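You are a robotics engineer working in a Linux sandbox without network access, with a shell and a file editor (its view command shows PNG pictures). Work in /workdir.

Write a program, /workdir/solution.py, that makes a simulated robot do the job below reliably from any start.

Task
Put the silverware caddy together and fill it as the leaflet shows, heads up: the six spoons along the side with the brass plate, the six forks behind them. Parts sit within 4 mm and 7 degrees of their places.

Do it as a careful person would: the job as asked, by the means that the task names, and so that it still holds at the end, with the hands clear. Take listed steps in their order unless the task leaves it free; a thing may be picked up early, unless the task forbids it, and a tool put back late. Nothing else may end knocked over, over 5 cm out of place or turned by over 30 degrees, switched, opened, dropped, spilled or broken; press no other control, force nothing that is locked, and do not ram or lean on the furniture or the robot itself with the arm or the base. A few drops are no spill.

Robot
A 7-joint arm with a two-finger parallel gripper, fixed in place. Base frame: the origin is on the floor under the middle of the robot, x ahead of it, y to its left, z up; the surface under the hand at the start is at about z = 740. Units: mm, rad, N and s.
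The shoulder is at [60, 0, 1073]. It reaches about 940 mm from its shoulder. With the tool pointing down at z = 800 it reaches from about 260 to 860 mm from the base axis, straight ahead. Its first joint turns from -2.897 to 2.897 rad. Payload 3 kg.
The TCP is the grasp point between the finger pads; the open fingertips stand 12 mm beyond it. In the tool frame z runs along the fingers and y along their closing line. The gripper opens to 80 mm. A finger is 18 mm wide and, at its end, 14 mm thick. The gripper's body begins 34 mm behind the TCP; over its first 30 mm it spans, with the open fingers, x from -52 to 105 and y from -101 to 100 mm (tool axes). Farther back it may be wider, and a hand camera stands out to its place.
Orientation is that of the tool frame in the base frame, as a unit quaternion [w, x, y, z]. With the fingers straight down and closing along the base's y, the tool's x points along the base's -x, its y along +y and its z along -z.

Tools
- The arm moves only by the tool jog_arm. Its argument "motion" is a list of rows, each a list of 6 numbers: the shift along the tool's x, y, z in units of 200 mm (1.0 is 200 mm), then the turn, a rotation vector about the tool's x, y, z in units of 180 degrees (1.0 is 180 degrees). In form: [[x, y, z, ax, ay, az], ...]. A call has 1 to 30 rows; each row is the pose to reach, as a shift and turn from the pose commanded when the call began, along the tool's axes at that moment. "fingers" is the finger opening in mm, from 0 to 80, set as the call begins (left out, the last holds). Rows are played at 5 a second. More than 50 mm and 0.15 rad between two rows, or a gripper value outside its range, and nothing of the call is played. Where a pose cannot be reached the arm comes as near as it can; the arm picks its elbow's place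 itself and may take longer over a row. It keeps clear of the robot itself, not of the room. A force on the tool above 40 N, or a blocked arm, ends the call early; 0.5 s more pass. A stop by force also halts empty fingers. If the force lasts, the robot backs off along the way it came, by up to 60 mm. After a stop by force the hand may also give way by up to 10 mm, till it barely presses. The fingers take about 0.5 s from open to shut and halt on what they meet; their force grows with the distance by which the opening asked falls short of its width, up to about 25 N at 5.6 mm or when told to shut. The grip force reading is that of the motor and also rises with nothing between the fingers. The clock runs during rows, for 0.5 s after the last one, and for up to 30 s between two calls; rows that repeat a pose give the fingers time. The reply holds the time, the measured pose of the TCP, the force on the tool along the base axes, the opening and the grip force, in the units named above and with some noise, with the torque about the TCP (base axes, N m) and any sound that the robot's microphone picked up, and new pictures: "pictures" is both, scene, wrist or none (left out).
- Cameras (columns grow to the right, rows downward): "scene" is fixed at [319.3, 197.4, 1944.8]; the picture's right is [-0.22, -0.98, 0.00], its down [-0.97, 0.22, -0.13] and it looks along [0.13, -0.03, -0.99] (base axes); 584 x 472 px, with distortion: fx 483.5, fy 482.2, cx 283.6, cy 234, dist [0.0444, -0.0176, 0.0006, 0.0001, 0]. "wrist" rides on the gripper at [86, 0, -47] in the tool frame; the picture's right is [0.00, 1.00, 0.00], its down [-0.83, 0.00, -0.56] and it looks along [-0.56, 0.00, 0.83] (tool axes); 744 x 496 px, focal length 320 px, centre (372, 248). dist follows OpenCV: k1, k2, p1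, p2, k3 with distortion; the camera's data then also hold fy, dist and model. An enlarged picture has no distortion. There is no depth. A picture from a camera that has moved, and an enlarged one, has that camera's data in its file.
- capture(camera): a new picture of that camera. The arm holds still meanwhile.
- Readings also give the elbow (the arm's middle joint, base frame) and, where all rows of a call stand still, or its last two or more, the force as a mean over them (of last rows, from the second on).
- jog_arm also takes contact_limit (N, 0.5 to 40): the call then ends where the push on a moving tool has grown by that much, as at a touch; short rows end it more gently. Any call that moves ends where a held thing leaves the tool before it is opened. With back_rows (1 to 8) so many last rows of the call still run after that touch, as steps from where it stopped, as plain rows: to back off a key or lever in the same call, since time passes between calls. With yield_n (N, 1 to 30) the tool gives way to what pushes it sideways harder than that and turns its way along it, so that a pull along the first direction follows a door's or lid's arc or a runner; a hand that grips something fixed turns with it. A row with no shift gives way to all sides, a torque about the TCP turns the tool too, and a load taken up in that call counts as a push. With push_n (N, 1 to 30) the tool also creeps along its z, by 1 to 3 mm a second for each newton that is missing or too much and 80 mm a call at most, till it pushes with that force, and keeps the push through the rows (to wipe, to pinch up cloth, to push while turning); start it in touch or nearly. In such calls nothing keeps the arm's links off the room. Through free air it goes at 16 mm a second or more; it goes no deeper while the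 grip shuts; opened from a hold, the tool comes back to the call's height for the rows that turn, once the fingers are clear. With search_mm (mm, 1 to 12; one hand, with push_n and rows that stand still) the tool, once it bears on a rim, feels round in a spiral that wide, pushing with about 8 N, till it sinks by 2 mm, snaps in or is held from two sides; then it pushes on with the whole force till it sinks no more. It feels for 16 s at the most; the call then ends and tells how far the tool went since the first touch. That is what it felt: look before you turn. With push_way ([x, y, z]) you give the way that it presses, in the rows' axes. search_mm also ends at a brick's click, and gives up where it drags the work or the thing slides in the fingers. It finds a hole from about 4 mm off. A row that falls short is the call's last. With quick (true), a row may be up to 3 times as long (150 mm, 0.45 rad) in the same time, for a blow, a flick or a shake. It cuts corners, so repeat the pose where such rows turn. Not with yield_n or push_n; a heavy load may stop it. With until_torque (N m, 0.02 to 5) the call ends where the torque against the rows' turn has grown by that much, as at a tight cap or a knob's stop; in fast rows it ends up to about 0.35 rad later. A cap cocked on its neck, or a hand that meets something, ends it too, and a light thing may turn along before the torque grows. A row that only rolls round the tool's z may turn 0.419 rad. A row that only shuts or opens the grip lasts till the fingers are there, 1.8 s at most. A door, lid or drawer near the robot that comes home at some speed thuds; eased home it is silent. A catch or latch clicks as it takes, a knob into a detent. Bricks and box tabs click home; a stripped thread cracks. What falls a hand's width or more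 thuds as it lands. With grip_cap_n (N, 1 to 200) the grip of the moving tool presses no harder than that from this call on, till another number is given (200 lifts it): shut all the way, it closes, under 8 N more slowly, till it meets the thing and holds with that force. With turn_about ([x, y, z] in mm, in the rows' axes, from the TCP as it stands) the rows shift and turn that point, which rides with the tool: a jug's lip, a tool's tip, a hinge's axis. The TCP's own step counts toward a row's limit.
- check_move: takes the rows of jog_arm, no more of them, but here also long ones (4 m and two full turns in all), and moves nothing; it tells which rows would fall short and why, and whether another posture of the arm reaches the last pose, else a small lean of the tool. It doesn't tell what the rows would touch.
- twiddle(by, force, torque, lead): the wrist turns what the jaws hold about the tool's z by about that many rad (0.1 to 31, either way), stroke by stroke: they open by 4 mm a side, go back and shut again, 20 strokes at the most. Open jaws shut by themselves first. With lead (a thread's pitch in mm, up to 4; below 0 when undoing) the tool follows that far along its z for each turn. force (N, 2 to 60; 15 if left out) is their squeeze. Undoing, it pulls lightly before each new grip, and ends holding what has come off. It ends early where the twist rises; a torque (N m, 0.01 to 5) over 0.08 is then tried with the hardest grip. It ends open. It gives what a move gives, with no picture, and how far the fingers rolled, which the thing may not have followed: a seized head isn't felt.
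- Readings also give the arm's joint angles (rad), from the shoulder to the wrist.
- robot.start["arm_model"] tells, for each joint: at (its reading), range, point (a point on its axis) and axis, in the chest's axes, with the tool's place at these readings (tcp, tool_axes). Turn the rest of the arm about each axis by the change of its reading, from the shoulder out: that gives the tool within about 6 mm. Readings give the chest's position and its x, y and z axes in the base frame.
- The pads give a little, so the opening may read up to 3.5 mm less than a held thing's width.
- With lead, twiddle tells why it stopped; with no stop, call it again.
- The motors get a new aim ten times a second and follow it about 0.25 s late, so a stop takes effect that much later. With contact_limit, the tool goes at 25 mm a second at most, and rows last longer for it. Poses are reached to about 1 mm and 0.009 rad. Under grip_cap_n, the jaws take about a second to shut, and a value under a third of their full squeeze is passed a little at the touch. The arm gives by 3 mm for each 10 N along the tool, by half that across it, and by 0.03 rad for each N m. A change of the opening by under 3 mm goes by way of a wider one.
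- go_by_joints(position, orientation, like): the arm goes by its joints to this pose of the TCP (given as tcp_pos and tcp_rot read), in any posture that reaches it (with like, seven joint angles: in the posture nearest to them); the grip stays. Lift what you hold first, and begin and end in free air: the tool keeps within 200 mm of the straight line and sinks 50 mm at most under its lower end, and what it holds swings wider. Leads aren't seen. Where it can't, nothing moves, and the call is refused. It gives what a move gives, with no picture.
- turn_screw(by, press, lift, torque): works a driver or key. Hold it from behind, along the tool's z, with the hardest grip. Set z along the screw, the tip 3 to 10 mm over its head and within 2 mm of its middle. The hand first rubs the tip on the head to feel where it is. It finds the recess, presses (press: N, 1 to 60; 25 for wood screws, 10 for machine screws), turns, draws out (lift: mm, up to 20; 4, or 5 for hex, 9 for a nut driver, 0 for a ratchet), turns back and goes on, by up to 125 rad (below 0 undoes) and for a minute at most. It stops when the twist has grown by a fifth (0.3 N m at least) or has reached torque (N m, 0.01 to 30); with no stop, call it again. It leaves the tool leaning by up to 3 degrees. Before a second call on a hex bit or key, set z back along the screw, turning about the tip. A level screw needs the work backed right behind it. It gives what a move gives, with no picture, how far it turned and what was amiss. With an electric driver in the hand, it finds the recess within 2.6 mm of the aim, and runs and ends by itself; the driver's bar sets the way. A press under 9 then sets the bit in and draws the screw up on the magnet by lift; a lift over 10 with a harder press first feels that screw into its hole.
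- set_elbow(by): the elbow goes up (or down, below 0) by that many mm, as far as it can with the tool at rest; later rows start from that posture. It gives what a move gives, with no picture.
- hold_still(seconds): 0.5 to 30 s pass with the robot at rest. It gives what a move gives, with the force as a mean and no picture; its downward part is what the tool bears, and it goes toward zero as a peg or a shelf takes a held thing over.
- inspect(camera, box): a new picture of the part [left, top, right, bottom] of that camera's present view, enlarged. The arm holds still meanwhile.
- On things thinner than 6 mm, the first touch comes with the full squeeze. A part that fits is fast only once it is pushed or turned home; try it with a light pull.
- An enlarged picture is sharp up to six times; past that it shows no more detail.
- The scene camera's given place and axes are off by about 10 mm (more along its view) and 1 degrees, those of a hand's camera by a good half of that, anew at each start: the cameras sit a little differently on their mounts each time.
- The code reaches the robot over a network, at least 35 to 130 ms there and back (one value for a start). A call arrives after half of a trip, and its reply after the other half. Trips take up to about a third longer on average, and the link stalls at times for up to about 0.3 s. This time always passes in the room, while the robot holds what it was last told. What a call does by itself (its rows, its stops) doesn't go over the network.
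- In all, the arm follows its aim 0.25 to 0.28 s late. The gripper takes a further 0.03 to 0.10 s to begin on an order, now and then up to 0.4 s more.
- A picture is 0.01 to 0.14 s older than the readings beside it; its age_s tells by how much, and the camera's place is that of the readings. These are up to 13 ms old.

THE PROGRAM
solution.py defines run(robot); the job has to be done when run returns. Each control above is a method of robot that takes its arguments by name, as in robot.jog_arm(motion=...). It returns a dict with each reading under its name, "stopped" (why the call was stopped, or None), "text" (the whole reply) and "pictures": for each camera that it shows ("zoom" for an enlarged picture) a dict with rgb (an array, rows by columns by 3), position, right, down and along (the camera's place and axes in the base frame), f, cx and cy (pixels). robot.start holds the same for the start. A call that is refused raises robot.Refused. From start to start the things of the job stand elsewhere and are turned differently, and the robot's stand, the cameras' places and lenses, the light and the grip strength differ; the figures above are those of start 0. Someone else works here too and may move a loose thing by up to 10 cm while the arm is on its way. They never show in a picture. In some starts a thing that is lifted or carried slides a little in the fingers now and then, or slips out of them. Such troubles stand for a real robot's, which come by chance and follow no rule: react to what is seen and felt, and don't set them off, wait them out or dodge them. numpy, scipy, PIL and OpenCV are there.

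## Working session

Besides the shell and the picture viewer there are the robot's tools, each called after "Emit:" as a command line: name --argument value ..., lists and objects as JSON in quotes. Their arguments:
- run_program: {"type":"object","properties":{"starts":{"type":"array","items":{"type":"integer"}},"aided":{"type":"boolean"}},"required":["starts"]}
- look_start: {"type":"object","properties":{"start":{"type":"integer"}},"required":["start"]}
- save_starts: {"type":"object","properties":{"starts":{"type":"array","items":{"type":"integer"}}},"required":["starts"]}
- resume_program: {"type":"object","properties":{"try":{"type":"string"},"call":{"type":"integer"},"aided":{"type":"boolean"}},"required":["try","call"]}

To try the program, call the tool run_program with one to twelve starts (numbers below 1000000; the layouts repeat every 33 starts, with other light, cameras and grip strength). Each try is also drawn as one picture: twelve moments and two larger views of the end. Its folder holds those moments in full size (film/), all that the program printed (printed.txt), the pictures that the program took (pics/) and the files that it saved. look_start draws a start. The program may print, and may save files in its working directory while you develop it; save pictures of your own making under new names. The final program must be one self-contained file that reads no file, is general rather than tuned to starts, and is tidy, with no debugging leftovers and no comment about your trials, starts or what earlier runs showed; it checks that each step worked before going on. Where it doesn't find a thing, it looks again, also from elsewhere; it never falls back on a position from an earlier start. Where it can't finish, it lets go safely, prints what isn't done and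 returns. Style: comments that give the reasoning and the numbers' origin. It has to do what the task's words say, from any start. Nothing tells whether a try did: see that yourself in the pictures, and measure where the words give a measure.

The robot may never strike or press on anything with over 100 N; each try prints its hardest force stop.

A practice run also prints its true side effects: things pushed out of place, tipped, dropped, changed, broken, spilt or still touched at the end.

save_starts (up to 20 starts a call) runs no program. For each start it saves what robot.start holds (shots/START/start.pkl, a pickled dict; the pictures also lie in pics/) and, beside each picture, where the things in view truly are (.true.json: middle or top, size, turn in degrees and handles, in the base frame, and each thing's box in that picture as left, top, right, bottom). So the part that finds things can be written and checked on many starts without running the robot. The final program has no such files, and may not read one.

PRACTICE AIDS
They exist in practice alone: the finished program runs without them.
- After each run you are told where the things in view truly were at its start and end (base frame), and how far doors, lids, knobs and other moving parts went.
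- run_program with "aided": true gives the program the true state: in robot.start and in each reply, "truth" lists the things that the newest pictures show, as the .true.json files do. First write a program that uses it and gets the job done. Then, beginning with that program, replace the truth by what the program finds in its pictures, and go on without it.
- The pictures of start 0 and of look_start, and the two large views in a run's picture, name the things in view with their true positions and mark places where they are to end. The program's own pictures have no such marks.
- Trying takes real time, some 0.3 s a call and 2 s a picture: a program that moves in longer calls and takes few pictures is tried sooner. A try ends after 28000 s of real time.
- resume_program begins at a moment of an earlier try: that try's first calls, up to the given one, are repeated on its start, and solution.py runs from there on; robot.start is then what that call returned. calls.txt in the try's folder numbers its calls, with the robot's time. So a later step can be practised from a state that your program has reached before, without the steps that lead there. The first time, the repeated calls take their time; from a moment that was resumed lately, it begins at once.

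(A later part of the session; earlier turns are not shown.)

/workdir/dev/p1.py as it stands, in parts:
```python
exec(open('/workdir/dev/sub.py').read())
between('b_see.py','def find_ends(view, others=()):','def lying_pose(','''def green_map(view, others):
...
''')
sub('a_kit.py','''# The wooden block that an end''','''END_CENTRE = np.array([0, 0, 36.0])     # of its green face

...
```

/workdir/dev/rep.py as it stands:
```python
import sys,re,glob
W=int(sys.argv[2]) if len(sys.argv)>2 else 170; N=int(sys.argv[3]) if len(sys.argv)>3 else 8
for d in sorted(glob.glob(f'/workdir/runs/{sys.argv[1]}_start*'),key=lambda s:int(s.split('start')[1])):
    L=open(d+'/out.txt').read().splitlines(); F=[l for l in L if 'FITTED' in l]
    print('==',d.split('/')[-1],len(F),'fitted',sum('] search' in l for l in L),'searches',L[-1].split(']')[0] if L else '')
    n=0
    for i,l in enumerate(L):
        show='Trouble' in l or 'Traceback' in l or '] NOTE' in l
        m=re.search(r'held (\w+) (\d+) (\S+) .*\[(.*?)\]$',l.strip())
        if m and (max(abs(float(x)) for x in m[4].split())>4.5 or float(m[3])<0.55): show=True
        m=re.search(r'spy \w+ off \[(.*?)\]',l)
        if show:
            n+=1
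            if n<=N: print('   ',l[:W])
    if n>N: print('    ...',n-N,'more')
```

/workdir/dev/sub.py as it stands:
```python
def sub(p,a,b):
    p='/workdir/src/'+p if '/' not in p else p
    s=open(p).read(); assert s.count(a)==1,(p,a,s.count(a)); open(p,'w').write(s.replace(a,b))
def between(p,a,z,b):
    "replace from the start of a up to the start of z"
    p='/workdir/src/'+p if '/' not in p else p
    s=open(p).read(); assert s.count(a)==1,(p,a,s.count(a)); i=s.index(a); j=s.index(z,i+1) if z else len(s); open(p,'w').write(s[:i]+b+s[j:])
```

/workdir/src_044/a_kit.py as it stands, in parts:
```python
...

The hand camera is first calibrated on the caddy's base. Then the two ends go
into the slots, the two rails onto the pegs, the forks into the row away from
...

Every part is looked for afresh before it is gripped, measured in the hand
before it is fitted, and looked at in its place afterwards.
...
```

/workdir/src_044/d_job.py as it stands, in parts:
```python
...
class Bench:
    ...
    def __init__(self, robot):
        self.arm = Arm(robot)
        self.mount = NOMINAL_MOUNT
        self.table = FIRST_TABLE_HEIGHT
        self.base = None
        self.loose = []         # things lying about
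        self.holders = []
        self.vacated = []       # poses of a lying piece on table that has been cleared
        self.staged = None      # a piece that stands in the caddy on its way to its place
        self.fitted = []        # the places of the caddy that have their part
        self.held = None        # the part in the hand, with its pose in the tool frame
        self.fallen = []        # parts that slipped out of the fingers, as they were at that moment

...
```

Emit:
run_program --starts '[274,275,276,277,278,279,281,283,284,285]' --aided false

```text
start 274: the program ran to its end; ended at 1581 s after 531 calls; force stops 0; side effects: none; picture: runs/045_start274/film.png
truly, at the start (base frame, mm): slate caddy base middle [464.0, 563.0, 753.0], turned -53.0 degrees; pine tree end middle [271.0, 523.0, 813.0], turned -54.0 degrees; pine tree end middle [325.0, 381.0, 813.0], turned -12.0 degrees; caddy rail middle [222.0, 622.0, 746.0], turned 46.0 degrees; caddy rail middle [519.0, 313.0, 746.0], turned 46.0 degrees; bistro fork middle [133.0, 614.0, 747.0], turned -47.0 degrees; bistro fork middle [110.0, 655.0, 747.0], turned -43.0 degrees; bistro fork middle [84.0, 689.0, 747.0], turned -45.0 degrees; bistro fork middle [45.0, 711.0, 747.0], turned -46.0 degrees; bistro fork middle [14.0, 751.0, 747.0], turned -43.0 degrees; bistro fork middle [1.0, 842.0, 747.0], turned -57.0 degrees; bistro spoon middle [518.0, 235.0, 747.0], turned -46.0 degrees; bistro spoon middle [552.0, 209.0, 747.0], turned -43.0 degrees; bistro spoon middle [591.0, 179.0, 747.0], turned -45.0 degrees; bistro spoon middle [618.0, 135.0, 747.0], turned -46.0 degrees; bistro spoon middle [652.0, 109.0, 747.0], turned -43.0 degrees
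truly, at the end (base frame, mm): slate caddy base middle [464.0, 563.0, 753.0], turned -53.0 degrees; pine tree end middle [376.0, 680.0, 818.0], turned -142.0 degrees; pine tree end middle [554.0, 446.0, 818.0], turned 37.0 degrees; caddy rail middle [438.0, 543.0, 824.0], turned 127.0 degrees; caddy rail middle [492.0, 584.0, 824.0], turned 127.0 degrees; bistro fork middle [558.0, 497.0, 850.0], turned -53.0 degrees; bistro fork middle [532.0, 531.0, 850.0], turned -53.0 degrees; bistro fork middle [505.0, 566.0, 850.0], turned -53.0 degrees; bistro fork middle [478.0, 601.0, 850.0], turned -53.0 degrees; bistro fork middle [453.0, 636.0, 850.0], turned -53.0 degrees; bistro fork middle [425.0, 671.0, 850.0], turned -53.0 degrees; bistro spoon middle [503.0, 454.0, 847.0], turned -53.0 degrees; bistro spoon middle [478.0, 491.0, 847.0], turned -53.0 degrees; bistro spoon middle [451.0, 525.0, 847.0], turned -53.0 degrees; bistro spoon middle [424.0, 561.0, 847.0], turned -53.0 degrees; bistro spoon middle [397.0, 595.0, 847.0], turned -52.0 degrees
left: [] t 1581.3

start 275: the program ran to its end; ended at 1703 s after 532 calls; force stops 0; side effects: none; picture: runs/045_start275/film.png
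truly, at the start (base frame, mm): slate caddy base middle [450.0, 409.0, 753.0], turned 150.0 degrees; pine tree end middle [252.0, 344.0, 813.0], turned -59.0 degrees; pine tree end middle [399.0, 244.0, 813.0], turned -38.0 degrees; caddy rail middle [310.0, 567.0, 746.0], turned 45.0 degrees; caddy rail middle [570.0, 224.0, 746.0], turned 43.0 degrees; bistro fork middle [186.0, 520.0, 747.0], turned -47.0 degrees; bistro fork middle [145.0, 549.0, 747.0], turned -43.0 degrees; bistro fork middle [119.0, 583.0, 747.0], turned -45.0 degrees; bistro fork middle [87.0, 611.0, 747.0], turned -44.0 degrees; bistro fork middle [37.0, 631.0, 747.0], turned -43.0 degrees; bistro fork middle [56.0, 752.0, 747.0], turned -42.0 degrees; bistro spoon middle [553.0, 129.0, 747.0], turned -46.0 degrees; bistro spoon middle [587.0, 103.0, 747.0], turned -43.0 degrees; bistro spoon middle [627.0, 72.0, 747.0], turned -45.0 degrees; bistro spoon middle [653.0, 29.0, 747.0], turned -46.0 degrees; bistro spoon middle [687.0, 3.0, 747.0], turned -43.0 degrees
truly, at the end (base frame, mm): slate caddy base middle [450.0, 409.0, 753.0], turned 150.0 degrees; pine tree end middle [322.0, 481.0, 818.0], turned -120.0 degrees; pine tree end middle [578.0, 336.0, 818.0], turned -120.0 degrees; caddy rail middle [467.0, 439.0, 824.0], turned 150.0 degrees; caddy rail middle [433.0, 379.0, 824.0], turned 150.0 degrees; bistro fork middle [338.0, 432.0, 850.0], turned 150.0 degrees; bistro fork middle [376.0, 410.0, 850.0], turned 150.0 degrees; bistro fork middle [413.0, 389.0, 850.0], turned 151.0 degrees; bistro fork middle [452.0, 368.0, 850.0], turned 150.0 degrees; bistro fork middle [490.0, 346.0, 850.0], turned 150.0 degrees; bistro fork middle [527.0, 324.0, 850.0], turned 151.0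 degrees; bistro spoon middle [371.0, 492.0, 847.0], turned 150.0 degrees; bistro spoon middle [409.0, 471.0, 847.0], turned 150.0 degrees; bistro spoon middle [448.0, 450.0, 847.0], turned 150.0 degrees; bistro spoon middle [486.0, 428.0, 847.0], turned 150.0 degrees; bistro spoon middle [524.0, 405.0, 847.0], turned 150.0 degrees
left: [] t 1703.3

start 276: the program ran to its end; ended at 1496 s after 493 calls; force stops 0; side effects: none; picture: runs/045_start276/film.png
truly, at the start (base frame, mm): slate caddy base middle [473.0, 511.0, 753.0], turned -43.0 degrees; pine tree end middle [311.0, 402.0, 813.0], turned -51.0 degrees; pine tree end middle [412.0, 316.0, 813.0], turned -43.0 degrees; caddy rail middle [293.0, 622.0, 746.0], turned 45.0 degrees; caddy rail middle [589.0, 318.0, 746.0], turned 42.0 degrees; bistro fork middle [275.0, 686.0, 747.0], turned -45.0 degrees; bistro fork middle [181.0, 655.0, 747.0], turned -43.0 degrees; bistro fork middle [155.0, 689.0, 747.0], turned -45.0 degrees; bistro fork middle [186.0, 787.0, 747.0], turned -46.0 degrees; bistro fork middle [85.0, 751.0, 747.0], turned -43.0 degrees; bistro fork middle [65.0, 818.0, 747.0], turned -35.0 degrees; bistro spoon middle [589.0, 235.0, 747.0], turned -46.0 degrees; bistro spoon middle [623.0, 209.0, 747.0], turned -43.0 degrees; bistro spoon middle [662.0, 179.0, 747.0], turned -45.0 degrees; bistro spoon middle [688.0, 135.0, 747.0], turned -46.0 degrees; bistro spoon middle [723.0, 110.0, 747.0], turned -43.0 degrees
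truly, at the end (base frame, mm): slate caddy base middle [473.0, 511.0, 753.0], turned -43.0 degrees; pine tree end middle [366.0, 611.0, 818.0], turned -133.0 degrees; pine tree end middle [581.0, 411.0, 818.0], turned -133.0 degrees; caddy rail middle [496.0, 536.0, 824.0], turned 137.0 degrees; caddy rail middle [451.0, 487.0, 824.0], turned 137.0 degrees; bistro fork middle [576.0, 462.0, 850.0], turned -43.0 degrees; bistro fork middle [544.0, 491.0, 850.0], turned -43.0 degrees; bistro fork middle [512.0, 522.0, 850.0], turned -43.0 degrees; bistro fork middle [449.0, 581.0, 850.0], turned -43.0 degrees; bistro fork middle [481.0, 550.0, 850.0], turned -43.0 degrees; bistro fork middle [417.0, 611.0, 850.0], turned -43.0 degrees; bistro spoon middle [530.0, 412.0, 847.0], turned -43.0 degrees; bistro spoon middle [498.0, 441.0, 847.0], turned -43.0 degrees; bistro spoon middle [465.0, 471.0, 847.0], turned -43.0 degrees; bistro spoon middle [433.0, 502.0, 847.0], turned -43.0 degrees; bistro spoon middle [402.0, 531.0, 847.0], turned -43.0 degrees
left: [] t 1496.3

start 277: the program ran to its end; ended at 1715 s after 519 calls; force stops 0; side effects: none; picture: runs/045_start277/film.png
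truly, at the start (base frame, mm): slate caddy base middle [524.0, 409.0, 753.0], turned 118.0 degrees; pine tree end middle [339.0, 360.0, 813.0], turned -49.0 degrees; pine tree end middle [463.0, 219.0, 813.0], turned -23.0 degrees; caddy rail middle [329.0, 516.0, 746.0], turned 45.0 degrees; caddy rail middle [629.0, 216.0, 746.0], turned 45.0 degrees; bistro fork middle [248.0, 515.0, 747.0], turned -43.0 degrees; bistro fork middle [214.0, 546.0, 747.0], turned -43.0 degrees; bistro fork middle [190.0, 583.0, 747.0], turned -45.0 degrees; bistro fork middle [152.0, 605.0, 747.0], turned -46.0 degrees; bistro fork middle [120.0, 645.0, 747.0], turned -43.0 degrees; bistro fork middle [88.0, 739.0, 747.0], turned -36.0 degrees; bistro spoon middle [623.0, 137.0, 747.0], turned -46.0 degrees; bistro spoon middle [658.0, 103.0, 747.0], turned -43.0 degrees; bistro spoon middle [697.0, 72.0, 747.0], turned -45.0 degrees; bistro spoon middle [724.0, 29.0, 747.0], turned -46.0 degrees; bistro spoon middle [758.0, 3.0, 747.0], turned -43.0 degrees
truly, at the end (base frame, mm): slate caddy base middle [524.0, 409.0, 753.0], turned 118.0 degrees; pine tree end middle [454.0, 538.0, 818.0], turned -151.0 degrees; pine tree end middle [593.0, 280.0, 818.0], turned 28.0 degrees; caddy rail middle [495.0, 392.0, 824.0], turned 118.0 degrees; caddy rail middle [554.0, 425.0, 824.0], turned 118.0 degrees; bistro fork middle [545.0, 296.0, 850.0], turned 118.0 degrees; bistro fork middle [524.0, 335.0, 850.0], turned 118.0 degrees; bistro fork middle [505.0, 373.0, 850.0], turned 118.0 degrees; bistro fork middle [484.0, 413.0, 850.0], turned 118.0 degrees; bistro fork middle [463.0, 451.0, 850.0], turned 118.0 degrees; bistro fork middle [442.0, 490.0, 850.0], turned 119.0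 degrees; bistro spoon middle [606.0, 328.0, 847.0], turned 119.0 degrees; bistro spoon middle [585.0, 367.0, 847.0], turned 119.0 degrees; bistro spoon middle [563.0, 407.0, 847.0], turned 118.0 degrees; bistro spoon middle [544.0, 445.0, 847.0], turned 119.0 degrees; bistro spoon middle [523.0, 484.0, 847.0], turned 119.0 degrees
left: [] t 1714.5

start 278: the program ran to its end; ended at 1432 s after 468 calls; force stops 0; side effects: none; picture: runs/045_start278/film.png
truly, at the start (base frame, mm): slate caddy base middle [572.0, 459.0, 753.0], turned -62.0 degrees; pine tree end middle [366.0, 405.0, 813.0], turned -52.0 degrees; pine tree end middle [481.0, 248.0, 813.0], turned -8.0 degrees; caddy rail middle [364.0, 551.0, 746.0], turned 45.0 degrees; caddy rail middle [664.0, 251.0, 746.0], turned 45.0 degrees; bistro fork middle [291.0, 562.0, 747.0], turned -44.0 degrees; bistro fork middle [251.0, 584.0, 747.0], turned -43.0 degrees; bistro fork middle [236.0, 630.0, 747.0], turned -45.0 degrees; bistro fork middle [187.0, 640.0, 747.0], turned -46.0 degrees; bistro fork middle [159.0, 679.0, 747.0], turned -46.0 degrees; bistro fork middle [155.0, 788.0, 747.0], turned -60.0 degrees; bistro spoon middle [659.0, 164.0, 747.0], turned -46.0 degrees; bistro spoon middle [694.0, 138.0, 747.0], turned -43.0 degrees; bistro spoon middle [733.0, 108.0, 747.0], turned -45.0 degrees; bistro spoon middle [759.0, 64.0, 747.0], turned -46.0 degrees; bistro spoon middle [793.0, 39.0, 747.0], turned -43.0 degrees
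truly, at the end (base frame, mm): slate caddy base middle [572.0, 459.0, 753.0], turned -62.0 degrees; pine tree end middle [504.0, 589.0, 818.0], turned -152.0 degrees; pine tree end middle [639.0, 328.0, 818.0], turned 28.0 degrees; caddy rail middle [542.0, 442.0, 824.0], turned 118.0 degrees; caddy rail middle [602.0, 475.0, 824.0], turned 117.0 degrees; bistro fork middle [653.0, 378.0, 850.0], turned -62.0 degrees; bistro fork middle [634.0, 415.0, 850.0], turned -63.0 degrees; bistro fork middle [611.0, 456.0, 850.0], turned -62.0 degrees; bistro fork middle [594.0, 494.0, 850.0], turned -63.0 degrees; bistro fork middle [571.0, 532.0, 850.0], turned -63.0 degrees; bistro fork middle [553.0, 573.0, 850.0], turned -62.0 degrees; bistro spoon middle [593.0, 346.0, 847.0], turned -62.0 degrees; bistro spoon middle [572.0, 385.0, 847.0], turned -62.0 degrees; bistro spoon middle [552.0, 424.0, 847.0], turned -62.0 degrees; bistro spoon middle [531.0, 462.0, 847.0], turned -63.0 degrees; bistro spoon middle [512.0, 502.0, 847.0], turned -63.0 degrees
left: [] t 1431.7

start 279: the program ran to its end; ended at 1548 s after 537 calls; force stops 0; side effects: none; picture: runs/045_start279/film.png
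truly, at the start (base frame, mm): slate caddy base middle [499.0, 448.0, 753.0], turned -48.0 degrees; pine tree end middle [340.0, 415.0, 813.0], turned -52.0 degrees; pine tree end middle [444.0, 274.0, 813.0], turned -58.0 degrees; caddy rail middle [334.0, 583.0, 746.0], turned 43.0 degrees; caddy rail middle [666.0, 319.0, 746.0], turned 45.0 degrees; bistro fork middle [267.0, 601.0, 747.0], turned -40.0 degrees; bistro fork middle [208.0, 611.0, 747.0], turned -45.0 degrees; bistro fork middle [190.0, 654.0, 747.0], turned -45.0 degrees; bistro fork middle [152.0, 676.0, 747.0], turned -46.0 degrees; bistro fork middle [120.0, 715.0, 747.0], turned -43.0 degrees; bistro fork middle [126.0, 829.0, 747.0], turned -52.0 degrees; bistro spoon middle [614.0, 193.0, 747.0], turned -47.0 degrees; bistro spoon middle [658.0, 174.0, 747.0], turned -43.0 degrees; bistro spoon middle [697.0, 143.0, 747.0], turned -45.0 degrees; bistro spoon middle [724.0, 100.0, 747.0], turned -46.0 degrees; bistro spoon middle [758.0, 74.0, 747.0], turned -43.0 degrees
truly, at the end (base frame, mm): slate caddy base middle [499.0, 448.0, 753.0], turned -48.0 degrees; pine tree end middle [400.0, 557.0, 818.0], turned -138.0 degrees; pine tree end middle [598.0, 339.0, 818.0], turned -138.0 degrees; caddy rail middle [474.0, 425.0, 824.0], turned 132.0 degrees; caddy rail middle [525.0, 471.0, 824.0], turned 132.0 degrees; bistro fork middle [598.0, 391.0, 850.0], turned -48.0 degrees; bistro fork middle [569.0, 423.0, 850.0], turned -47.0 degrees; bistro fork middle [539.0, 456.0, 850.0], turned -48.0 degrees; bistro fork middle [511.0, 488.0, 850.0], turned -48.0 degrees; bistro fork middle [482.0, 519.0, 850.0], turned -48.0 degrees; bistro fork middle [450.0, 551.0, 850.0], turned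 -48.0 degrees; bistro spoon middle [547.0, 345.0, 847.0], turned -48.0 degrees; bistro spoon middle [518.0, 376.0, 847.0], turned -47.0 degrees; bistro spoon middle [490.0, 410.0, 847.0], turned -48.0 degrees; bistro spoon middle [461.0, 441.0, 847.0], turned -48.0 degrees; bistro spoon middle [430.0, 473.0, 847.0], turned -48.0 degrees
left: [] t 1548.0

start 281: the program ran to its end; ended at 1506 s after 489 calls; force stops 0; side effects: none; picture: runs/045_start281/film.png
truly, at the start (base frame, mm): slate caddy base middle [616.0, 130.0, 753.0], turned -95.0 degrees; pine tree end middle [475.0, 163.0, 813.0], turned -127.0 degrees; pine tree end middle [454.0, 39.0, 813.0], turned -77.0 degrees; caddy rail middle [606.0, 336.0, 746.0], turned -1.0 degrees; caddy rail middle [674.0, -84.0, 746.0], turned -1.0 degrees; bistro fork middle [509.0, 385.0, 747.0], turned -92.0 degrees; bistro fork middle [527.0, 438.0, 747.0], turned -90.0 degrees; bistro fork middle [547.0, 478.0, 747.0], turned -90.0 degrees; bistro fork middle [535.0, 520.0, 747.0], turned -92.0 degrees; bistro fork middle [562.0, 572.0, 747.0], turned -91.0 degrees; bistro fork middle [573.0, 637.0, 747.0], turned -103.0 degrees; bistro spoon middle [532.0, -151.0, 747.0], turned -92.0 degrees; bistro spoon middle [538.0, -193.0, 747.0], turned -89.0 degrees; bistro spoon middle [544.0, -242.0, 747.0], turned -90.0 degrees; bistro spoon middle [532.0, -292.0, 747.0], turned -92.0 degrees; bistro spoon middle [538.0, -334.0, 747.0], turned -89.0 degrees
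truly, at the end (base frame, mm): slate caddy base middle [616.0, 130.0, 753.0], turned -95.0 degrees; pine tree end middle [629.0, 276.0, 818.0], turned 175.0 degrees; pine tree end middle [603.0, -17.0, 818.0], turned 175.0 degrees; caddy rail middle [583.0, 132.0, 824.0], turned 85.0 degrees; caddy rail middle [650.0, 126.0, 824.0], turned 85.0 degrees; bistro fork middle [642.0, 18.0, 850.0], turned -96.0 degrees; bistro fork middle [644.0, 61.0, 850.0], turned -95.0 degrees; bistro fork middle [648.0, 105.0, 850.0], turned -95.0 degrees; bistro fork middle [652.0, 149.0, 850.0], turned -95.0 degrees; bistro fork middle [657.0, 192.0, 850.0], turned -95.0 degrees; bistro fork middle [660.0, 236.0, 850.0], turned -95.0 degrees; bistro spoon middle [572.0, 24.0, 847.0], turned -95.0 degrees; bistro spoon middle [577.0, 68.0, 847.0], turned -95.0 degrees; bistro spoon middle [581.0, 110.0, 847.0], turned -95.0 degrees; bistro spoon middle [585.0, 155.0, 847.0], turned -95.0 degrees; bistro spoon middle [589.0, 199.0, 847.0], turned -95.0 degrees
left: [] t 1506.2

start 283: the program ran to its end; ended at 1488 s after 499 calls; force stops 0; side effects: none; picture: runs/045_start283/film.png
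truly, at the start (base frame, mm): slate caddy base middle [396.0, 438.0, 753.0], turned -47.0 degrees; pine tree end middle [278.0, 366.0, 813.0], turned -51.0 degrees; pine tree end middle [375.0, 226.0, 813.0], turned -22.0 degrees; caddy rail middle [241.0, 567.0, 746.0], turned 44.0 degrees; caddy rail middle [512.0, 237.0, 746.0], turned 46.0 degrees; bistro fork middle [160.0, 572.0, 747.0], turned -45.0 degrees; bistro fork middle [110.0, 584.0, 747.0], turned -43.0 degrees; bistro fork middle [84.0, 619.0, 747.0], turned -45.0 degrees; bistro fork middle [55.0, 649.0, 747.0], turned -47.0 degrees; bistro fork middle [29.0, 691.0, 747.0], turned -42.0 degrees; bistro fork middle [21.0, 793.0, 747.0], turned -55.0 degrees; bistro spoon middle [518.0, 164.0, 747.0], turned -47.0 degrees; bistro spoon middle [552.0, 138.0, 747.0], turned -43.0 degrees; bistro spoon middle [591.0, 108.0, 747.0], turned -45.0 degrees; bistro spoon middle [618.0, 64.0, 747.0], turned -47.0 degrees; bistro spoon middle [652.0, 39.0, 747.0], turned -43.0 degrees
truly, at the end (base frame, mm): slate caddy base middle [396.0, 438.0, 753.0], turned -47.0 degrees; pine tree end middle [296.0, 547.0, 818.0], turned -137.0 degrees; pine tree end middle [496.0, 331.0, 818.0], turned 43.0 degrees; caddy rail middle [421.0, 462.0, 824.0], turned 133.0 degrees; caddy rail middle [372.0, 416.0, 824.0], turned 133.0 degrees; bistro fork middle [495.0, 382.0, 850.0], turned -48.0 degrees; bistro fork middle [467.0, 413.0, 850.0], turned -48.0 degrees; bistro fork middle [437.0, 447.0, 850.0], turned -47.0 degrees; bistro fork middle [406.0, 478.0, 850.0], turned -47.0 degrees; bistro fork middle [376.0, 512.0, 850.0], turned -47.0 degrees; bistro fork middle [346.0, 543.0, 850.0], turned -47.0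 degrees; bistro spoon middle [446.0, 335.0, 847.0], turned -47.0 degrees; bistro spoon middle [415.0, 368.0, 847.0], turned -47.0 degrees; bistro spoon middle [386.0, 400.0, 847.0], turned -47.0 degrees; bistro spoon middle [356.0, 433.0, 847.0], turned -47.0 degrees; bistro spoon middle [328.0, 465.0, 847.0], turned -47.0 degrees
left: [] t 1488.1

start 284: the program ran to its end; ended at 1671 s after 482 calls; force stops 0; side effects: none; picture: runs/045_start284/film.png
truly, at the start (base frame, mm): slate caddy base middle [512.0, 462.0, 753.0], turned 159.0 degrees; pine tree end middle [335.0, 394.0, 813.0], turned -50.0 degrees; pine tree end middle [422.0, 261.0, 813.0], turned -78.0 degrees; caddy rail middle [286.0, 538.0, 746.0], turned 47.0 degrees; caddy rail middle [593.0, 251.0, 746.0], turned 45.0 degrees; bistro fork middle [212.0, 545.0, 747.0], turned -46.0 degrees; bistro fork middle [185.0, 587.0, 747.0], turned -46.0 degrees; bistro fork middle [155.0, 619.0, 747.0], turned -45.0 degrees; bistro fork middle [127.0, 657.0, 747.0], turned -46.0 degrees; bistro fork middle [85.0, 680.0, 747.0], turned -43.0 degrees; bistro fork middle [67.0, 767.0, 747.0], turned -41.0 degrees; bistro spoon middle [595.0, 183.0, 747.0], turned -46.0 degrees; bistro spoon middle [623.0, 138.0, 747.0], turned -43.0 degrees; bistro spoon middle [662.0, 108.0, 747.0], turned -45.0 degrees; bistro spoon middle [688.0, 64.0, 747.0], turned -46.0 degrees; bistro spoon middle [723.0, 39.0, 747.0], turned -43.0 degrees
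truly, at the end (base frame, mm): slate caddy base middle [512.0, 462.0, 753.0], turned 159.0 degrees; pine tree end middle [375.0, 516.0, 818.0], turned -111.0 degrees; pine tree end middle [649.0, 409.0, 818.0], turned -111.0 degrees; caddy rail middle [524.0, 494.0, 824.0], turned -21.0 degrees; caddy rail middle [500.0, 432.0, 824.0], turned -21.0 degrees; bistro fork middle [398.0, 471.0, 850.0], turned 159.0 degrees; bistro fork middle [438.0, 454.0, 850.0], turned 158.0 degrees; bistro fork middle [480.0, 440.0, 850.0], turned 159.0 degrees; bistro fork middle [520.0, 422.0, 850.0], turned 159.0 degrees; bistro fork middle [561.0, 407.0, 850.0], turned 159.0 degrees; bistro fork middle [602.0, 392.0, 850.0], turned 159.0 degrees; bistro spoon middle [423.0, 535.0, 847.0], turned 159.0 degrees; bistro spoon middle [464.0, 518.0, 847.0], turned 158.0 degrees; bistro spoon middle [503.0, 502.0, 847.0], turned 158.0 degrees; bistro spoon middle [546.0, 487.0, 847.0], turned 158.0 degrees; bistro spoon middle [586.0, 471.0, 847.0], turned 159.0 degrees
left: [] t 1670.9

start 285: the program ran to its end; ended at 1575 s after 514 calls; force stops 0; side effects: none; picture: runs/045_start285/film.png
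truly, at the start (base frame, mm): slate caddy base middle [493.0, 591.0, 753.0], turned -41.0 degrees; pine tree end middle [336.0, 483.0, 813.0], turned -79.0 degrees; pine tree end middle [436.0, 397.0, 813.0], turned -22.0 degrees; caddy rail middle [313.0, 705.0, 746.0], turned 48.0 degrees; caddy rail middle [588.0, 396.0, 746.0], turned 44.0 degrees; bistro fork middle [212.0, 686.0, 747.0], turned -47.0 degrees; bistro fork middle [181.0, 726.0, 747.0], turned -43.0 degrees; bistro fork middle [155.0, 760.0, 747.0], turned -45.0 degrees; bistro fork middle [109.0, 775.0, 747.0], turned -47.0 degrees; bistro fork middle [96.0, 823.0, 747.0], turned -45.0 degrees; bistro fork middle [28.0, 851.0, 747.0], turned -43.0 degrees; bistro spoon middle [571.0, 295.0, 747.0], turned -43.0 degrees; bistro spoon middle [623.0, 280.0, 747.0], turned -43.0 degrees; bistro spoon middle [662.0, 249.0, 747.0], turned -45.0 degrees; bistro spoon middle [688.0, 206.0, 747.0], turned -47.0 degrees; bistro spoon middle [723.0, 180.0, 747.0], turned -43.0 degrees
truly, at the end (base frame, mm): slate caddy base middle [493.0, 591.0, 753.0], turned -41.0 degrees; pine tree end middle [383.0, 688.0, 818.0], turned -131.0 degrees; pine tree end middle [604.0, 495.0, 818.0], turned 49.0 degrees; caddy rail middle [516.0, 617.0, 824.0], turned 139.0 degrees; caddy rail middle [472.0, 567.0, 824.0], turned 139.0 degrees; bistro fork middle [598.0, 544.0, 850.0], turned -41.0 degrees; bistro fork middle [565.0, 573.0, 850.0], turned -41.0 degrees; bistro fork middle [534.0, 602.0, 850.0], turned -41.0 degrees; bistro fork middle [499.0, 632.0, 850.0], turned -41.0 degrees; bistro fork middle [466.0, 662.0, 850.0], turned -41.0 degrees; bistro fork middle [433.0, 688.0, 850.0], turned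 -41.0 degrees; bistro spoon middle [553.0, 494.0, 847.0], turned -41.0 degrees; bistro spoon middle [521.0, 522.0, 847.0], turned -41.0 degrees; bistro spoon middle [488.0, 553.0, 847.0], turned -41.0 degrees; bistro spoon middle [454.0, 581.0, 847.0], turned -41.0 degrees; bistro spoon middle [421.0, 609.0, 847.0], turned -41.0 degrees
left: [] t 1575.1
```

```bash
cd /workdir; python3 dev/rep.py 045 170 8; grep -h "base edges" runs/045_*/out.txt | awk '{print $5, $6}' | sort -n | head -12
```

```text
== 045_start274 16 fitted 3 searches [531 1581s
    [54 152s] Trouble: the move was stopped in row 7: the held thing left the tool.
    [378 1142s] held spoon 2 0.8 [-0.78 -0.2   4.  ] [-0.18  0.89  0.28] [-0.4  -0.55  5.34]
    [414 1248s] held spoon 2 0.82 [ 0.64 -0.15  3.21] [0.17 1.12 0.26] [ 1.12 -0.61  4.91]
== 045_start275 16 fitted 0 searches [532 1703s
    [66 213s] Trouble: the rail has been moved.
== 045_start276 16 fitted 1 searches [493 1496s
    [32 110s] held end 2 0.82 [-2.39  0.16  3.85] [-0.11  4.44 -0.15] [4.65 0.33 3.62]
== 045_start277 16 fitted 2 searches [519 1714s
    [22 90s] held end 2 0.87 [ 0.38  0.03 14.46] [ 0.92 -0.59  0.47] [-0.55 -1.43 14.44]
    [25 95s] Trouble: the end slid down between the fingers.
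    [88 257s] held rail 2 0.92 [-0.75  0.43  1.  ] [0.55 6.6  0.03] [1.4  0.21 9.67]
    [339 1061s] held spoon 2 0.77 [-1.17  0.37  3.34] [-0.09  1.74  0.08] [-0.44  0.28  5.97]
== 045_start278 16 fitted 3 searches [468 1432s
    [49 150s] held rail 2 0.88 [-0.59  0.05  0.52] [-0.26  4.25  0.25] [ 0.67 -0.12  4.57]
    [208 599s] held fork 2 0.75 [-0.58 -0.05  1.1 ] [-0.04  3.25  0.37] [ 0.91 -0.59  6.01]
    [373 1121s] held spoon 2 0.78 [ 0.61 -0.21  2.35] [-0.39  2.25  0.26] [ 1.6  -0.43  5.74]
== 045_start279 16 fitted 0 searches [537 1548s
    [197 560s] held fork 9 0.76 [-1.9   0.41  1.9 ] [ 0.06  2.51 -0.08] [-0.78  0.51  5.66]
    [505 1465s] held spoon 9 0.71 [5.07 0.22 2.47] [ 0.14  1.04 -0.11] [5.51 0.33 4.02]
== 045_start281 16 fitted 2 searches [489 1506s
== 045_start283 16 fitted 3 searches [499 1488s
    [48 150s] Trouble: the rail has been moved.
    [237 692s] held fork 2 0.86 [ 0.87  0.63 -1.8 ] [ 2.17 -0.4  -0.07] [-0.22 -5.5  -0.67]
== 045_start284 16 fitted 2 searches [482 1671s
    [46 161s] Trouble: the rail has been moved.
== 045_start285 16 fitted 10 searches [514 1575s
0.39 95
0.54 155
0.59 416
0.62 142
0.62 77
0.62 87
0.63 134
0.65 108
0.67 93
0.68 122
0.69 140
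0.7 126
```

View /workdir/runs/045_start277/film.png

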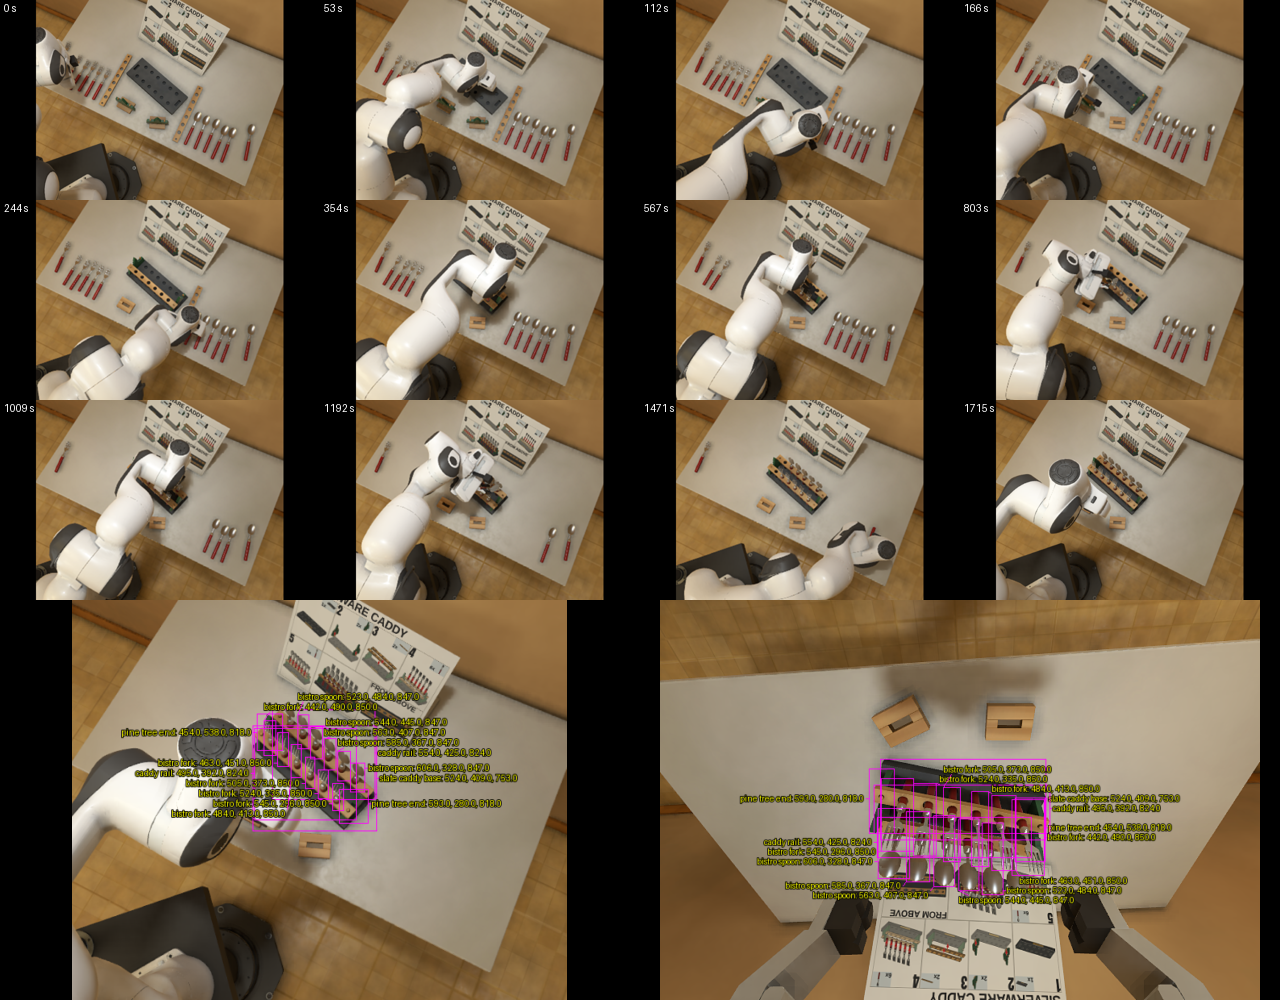

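```bash
cd /workdir; python3 - <<'E'
exec(open('dev/sub.py').read())
between('a_kit.py','The hand camera is first calibrated','Every part is looked for','''The hand camera is first calibrated on the caddy's base, which is slid a little
nearer if part of it is out of reach. Then the two ends go into the slots, the
two rails onto the pegs, the forks into the row away from the brass plate and
the spoons into the row beside it.

Cutlery lies flat but has to go in upright, and between the rows there is no
room for a level hand. So each piece is taken by its handle, stood up in a
corner hole that a level hand can reach, taken again from above by its head,
and set in its place from there. That hole gets its own piece last: if it is
one of the forks', the sixth fork follows the spoons.

''')
sub('d_job.py','# poses of a lying piece on table that has been cleared','# parts as they lay before they were taken, which marks free table')
E
cp -r src src_046; dev/build.sh final; python3 dev/lint.py; grep -n -E "print\(|DBG|debug|open\(|pickle|truth|start[0-9]|\btrial|\bruns?\b" solution.py; python3 -m pyflakes solution.py 2>&1 | head; sed -n 1,30p solution.py; grep -n "def check_base" -A42 solution.py
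```

```text
1981 solution.py
921:        """Whether the arm is long enough for the pose; past 40 degrees of swing, other joints run to their ends."""
1453:            # Edges that run along the pads match whatever the slide, so the others get half the say.
1951:                print(f"Trouble: {trouble}.")
1965:            print(f"Trouble: {trouble}.")
1974:def run(robot):
1979:        print(f"Not done: the {kind} at x = {x:.0f}, y = {y:.0f} on the base.")
1981:        print("The caddy is built and filled.")
python3.13: No module named pyflakes
"""Build the silverware caddy and fill it, in the order of the leaflet.

The hand camera is first calibrated on the caddy's base, which is slid a little
nearer if part of it is out of reach. Then the two ends go into the slots, the
two rails onto the pegs, the forks into the row away from the brass plate and
the spoons into the row beside it.

Cutlery lies flat but has to go in upright, and between the rows there is no
room for a level hand. So each piece is taken by its handle, stood up in a
corner hole that a level hand can reach, taken again from above by its head,
and set in its place from there. That hole gets its own piece last: if it is
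one of the forks', the sixth fork follows the spoons.

Every part is looked for afresh before it is gripped, measured in the hand
before it is fitted, and looked at in its place afterwards.

Lengths are in mm. Poses are 4 x 4 matrices in the robot's base frame.
"""

import itertools

import cv2
import numpy as np
from scipy.ndimage import map_coordinates
from scipy.spatial import ConvexHull
from scipy.spatial.transform import Rotation

UP = np.array([0.0, 0.0, 1.0])


1289:    def check_base(self):
1290-        """Follow the base if it has been moved."""
1291-        def built_on(base):
1292-            moved = base.pose @ inverse(self.base.pose)
1293-            return [Thing(part.kind, moved @ part.pose) for part in self.caddy()]
1294-
1295-        def match(base):
1296-            # One row of holes looks like the other, so the ends and rails have to match too.
1297-            parts = built_on(base)
1298-            shares, counts = np.transpose([agreement([view], part, [p for p in parts + held if p is not part])
1299-                                           for part in parts if part.kind not in CUTLERY])
1300-            return shares @ counts / max(counts.sum(), 1)
1301-
1302-        def measure(pose):
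1303-            # Of its two ways round, the nearer one keeps the brass on its side.
1304-            base = Thing("base", pose @ turn(z=180 * (pose[:3, 0] @ self.base.pose[:3, 0] < 0)))
1305-            fit([view], base, others=built_on(base)[1:] + held, reaches=(6, 4, 3, 2))
1306-            return base
1307-
1308-        for height, turned in ((320.0, 0), (380.0, 40), (380.0, -40)):
1309-            view = self.look_at(self.base.middle, height, self.arm.bearing(self.base.middle) + turned, 18, -4)
1310-            held = self.in_hand()
1311-            bases = [self.base, measure(self.base.pose)]
1312-            if max(map(match, bases)) < 0.7:
1313-                bases += [measure(base.pose) for base in find_long_part(view, "base", held)]
1314-                # Rails on the ends hide much of the base, but also show where it is.
1315-                for rail in find_long_part(view, "rail", held, [BASE_HEIGHT + SHOULDER_HEIGHT]):
1316-                    bases += [measure(rail.pose @ shift(0, y, -SHOULDER_HEIGHT)) for y in ROW_Y.values()]
1317-            base = max(bases, key=match)
1318-            if match(base) >= 0.7:
1319-                # One picture is good to about 1 mm, the five of the calibration to less.
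1320-                if norm(base.points - self.base.points).max() > 2:
1321-                    self.base = base
1322-                return
1323-
1324-    def turn_to_brass(self, view):
1325-        """Turn the base's frame so that the brass plate is on its side of -y."""
1326-        def brass(view):
1327-            facing = self.base.pose @ turn(z=180 * (carry(inverse(self.base.pose), view.camera[:3, 3])[1] > 0))
1328-            patches = [[(side * x, -62, z) for x in stretch for side in (-1, 1) for z in (-16, -13, -10)]
1329-                       for stretch in (range(4, 44, 4), range(64, 104, 4))]
1330-            yellow = np.median(np.log(view.colours(view.project(carry(facing, patches))) + BLACK_LEVEL) @ WOOD, 1)
1331-            # The plate is 100 mm long; the slate beside it gives the colour to compare with.
```

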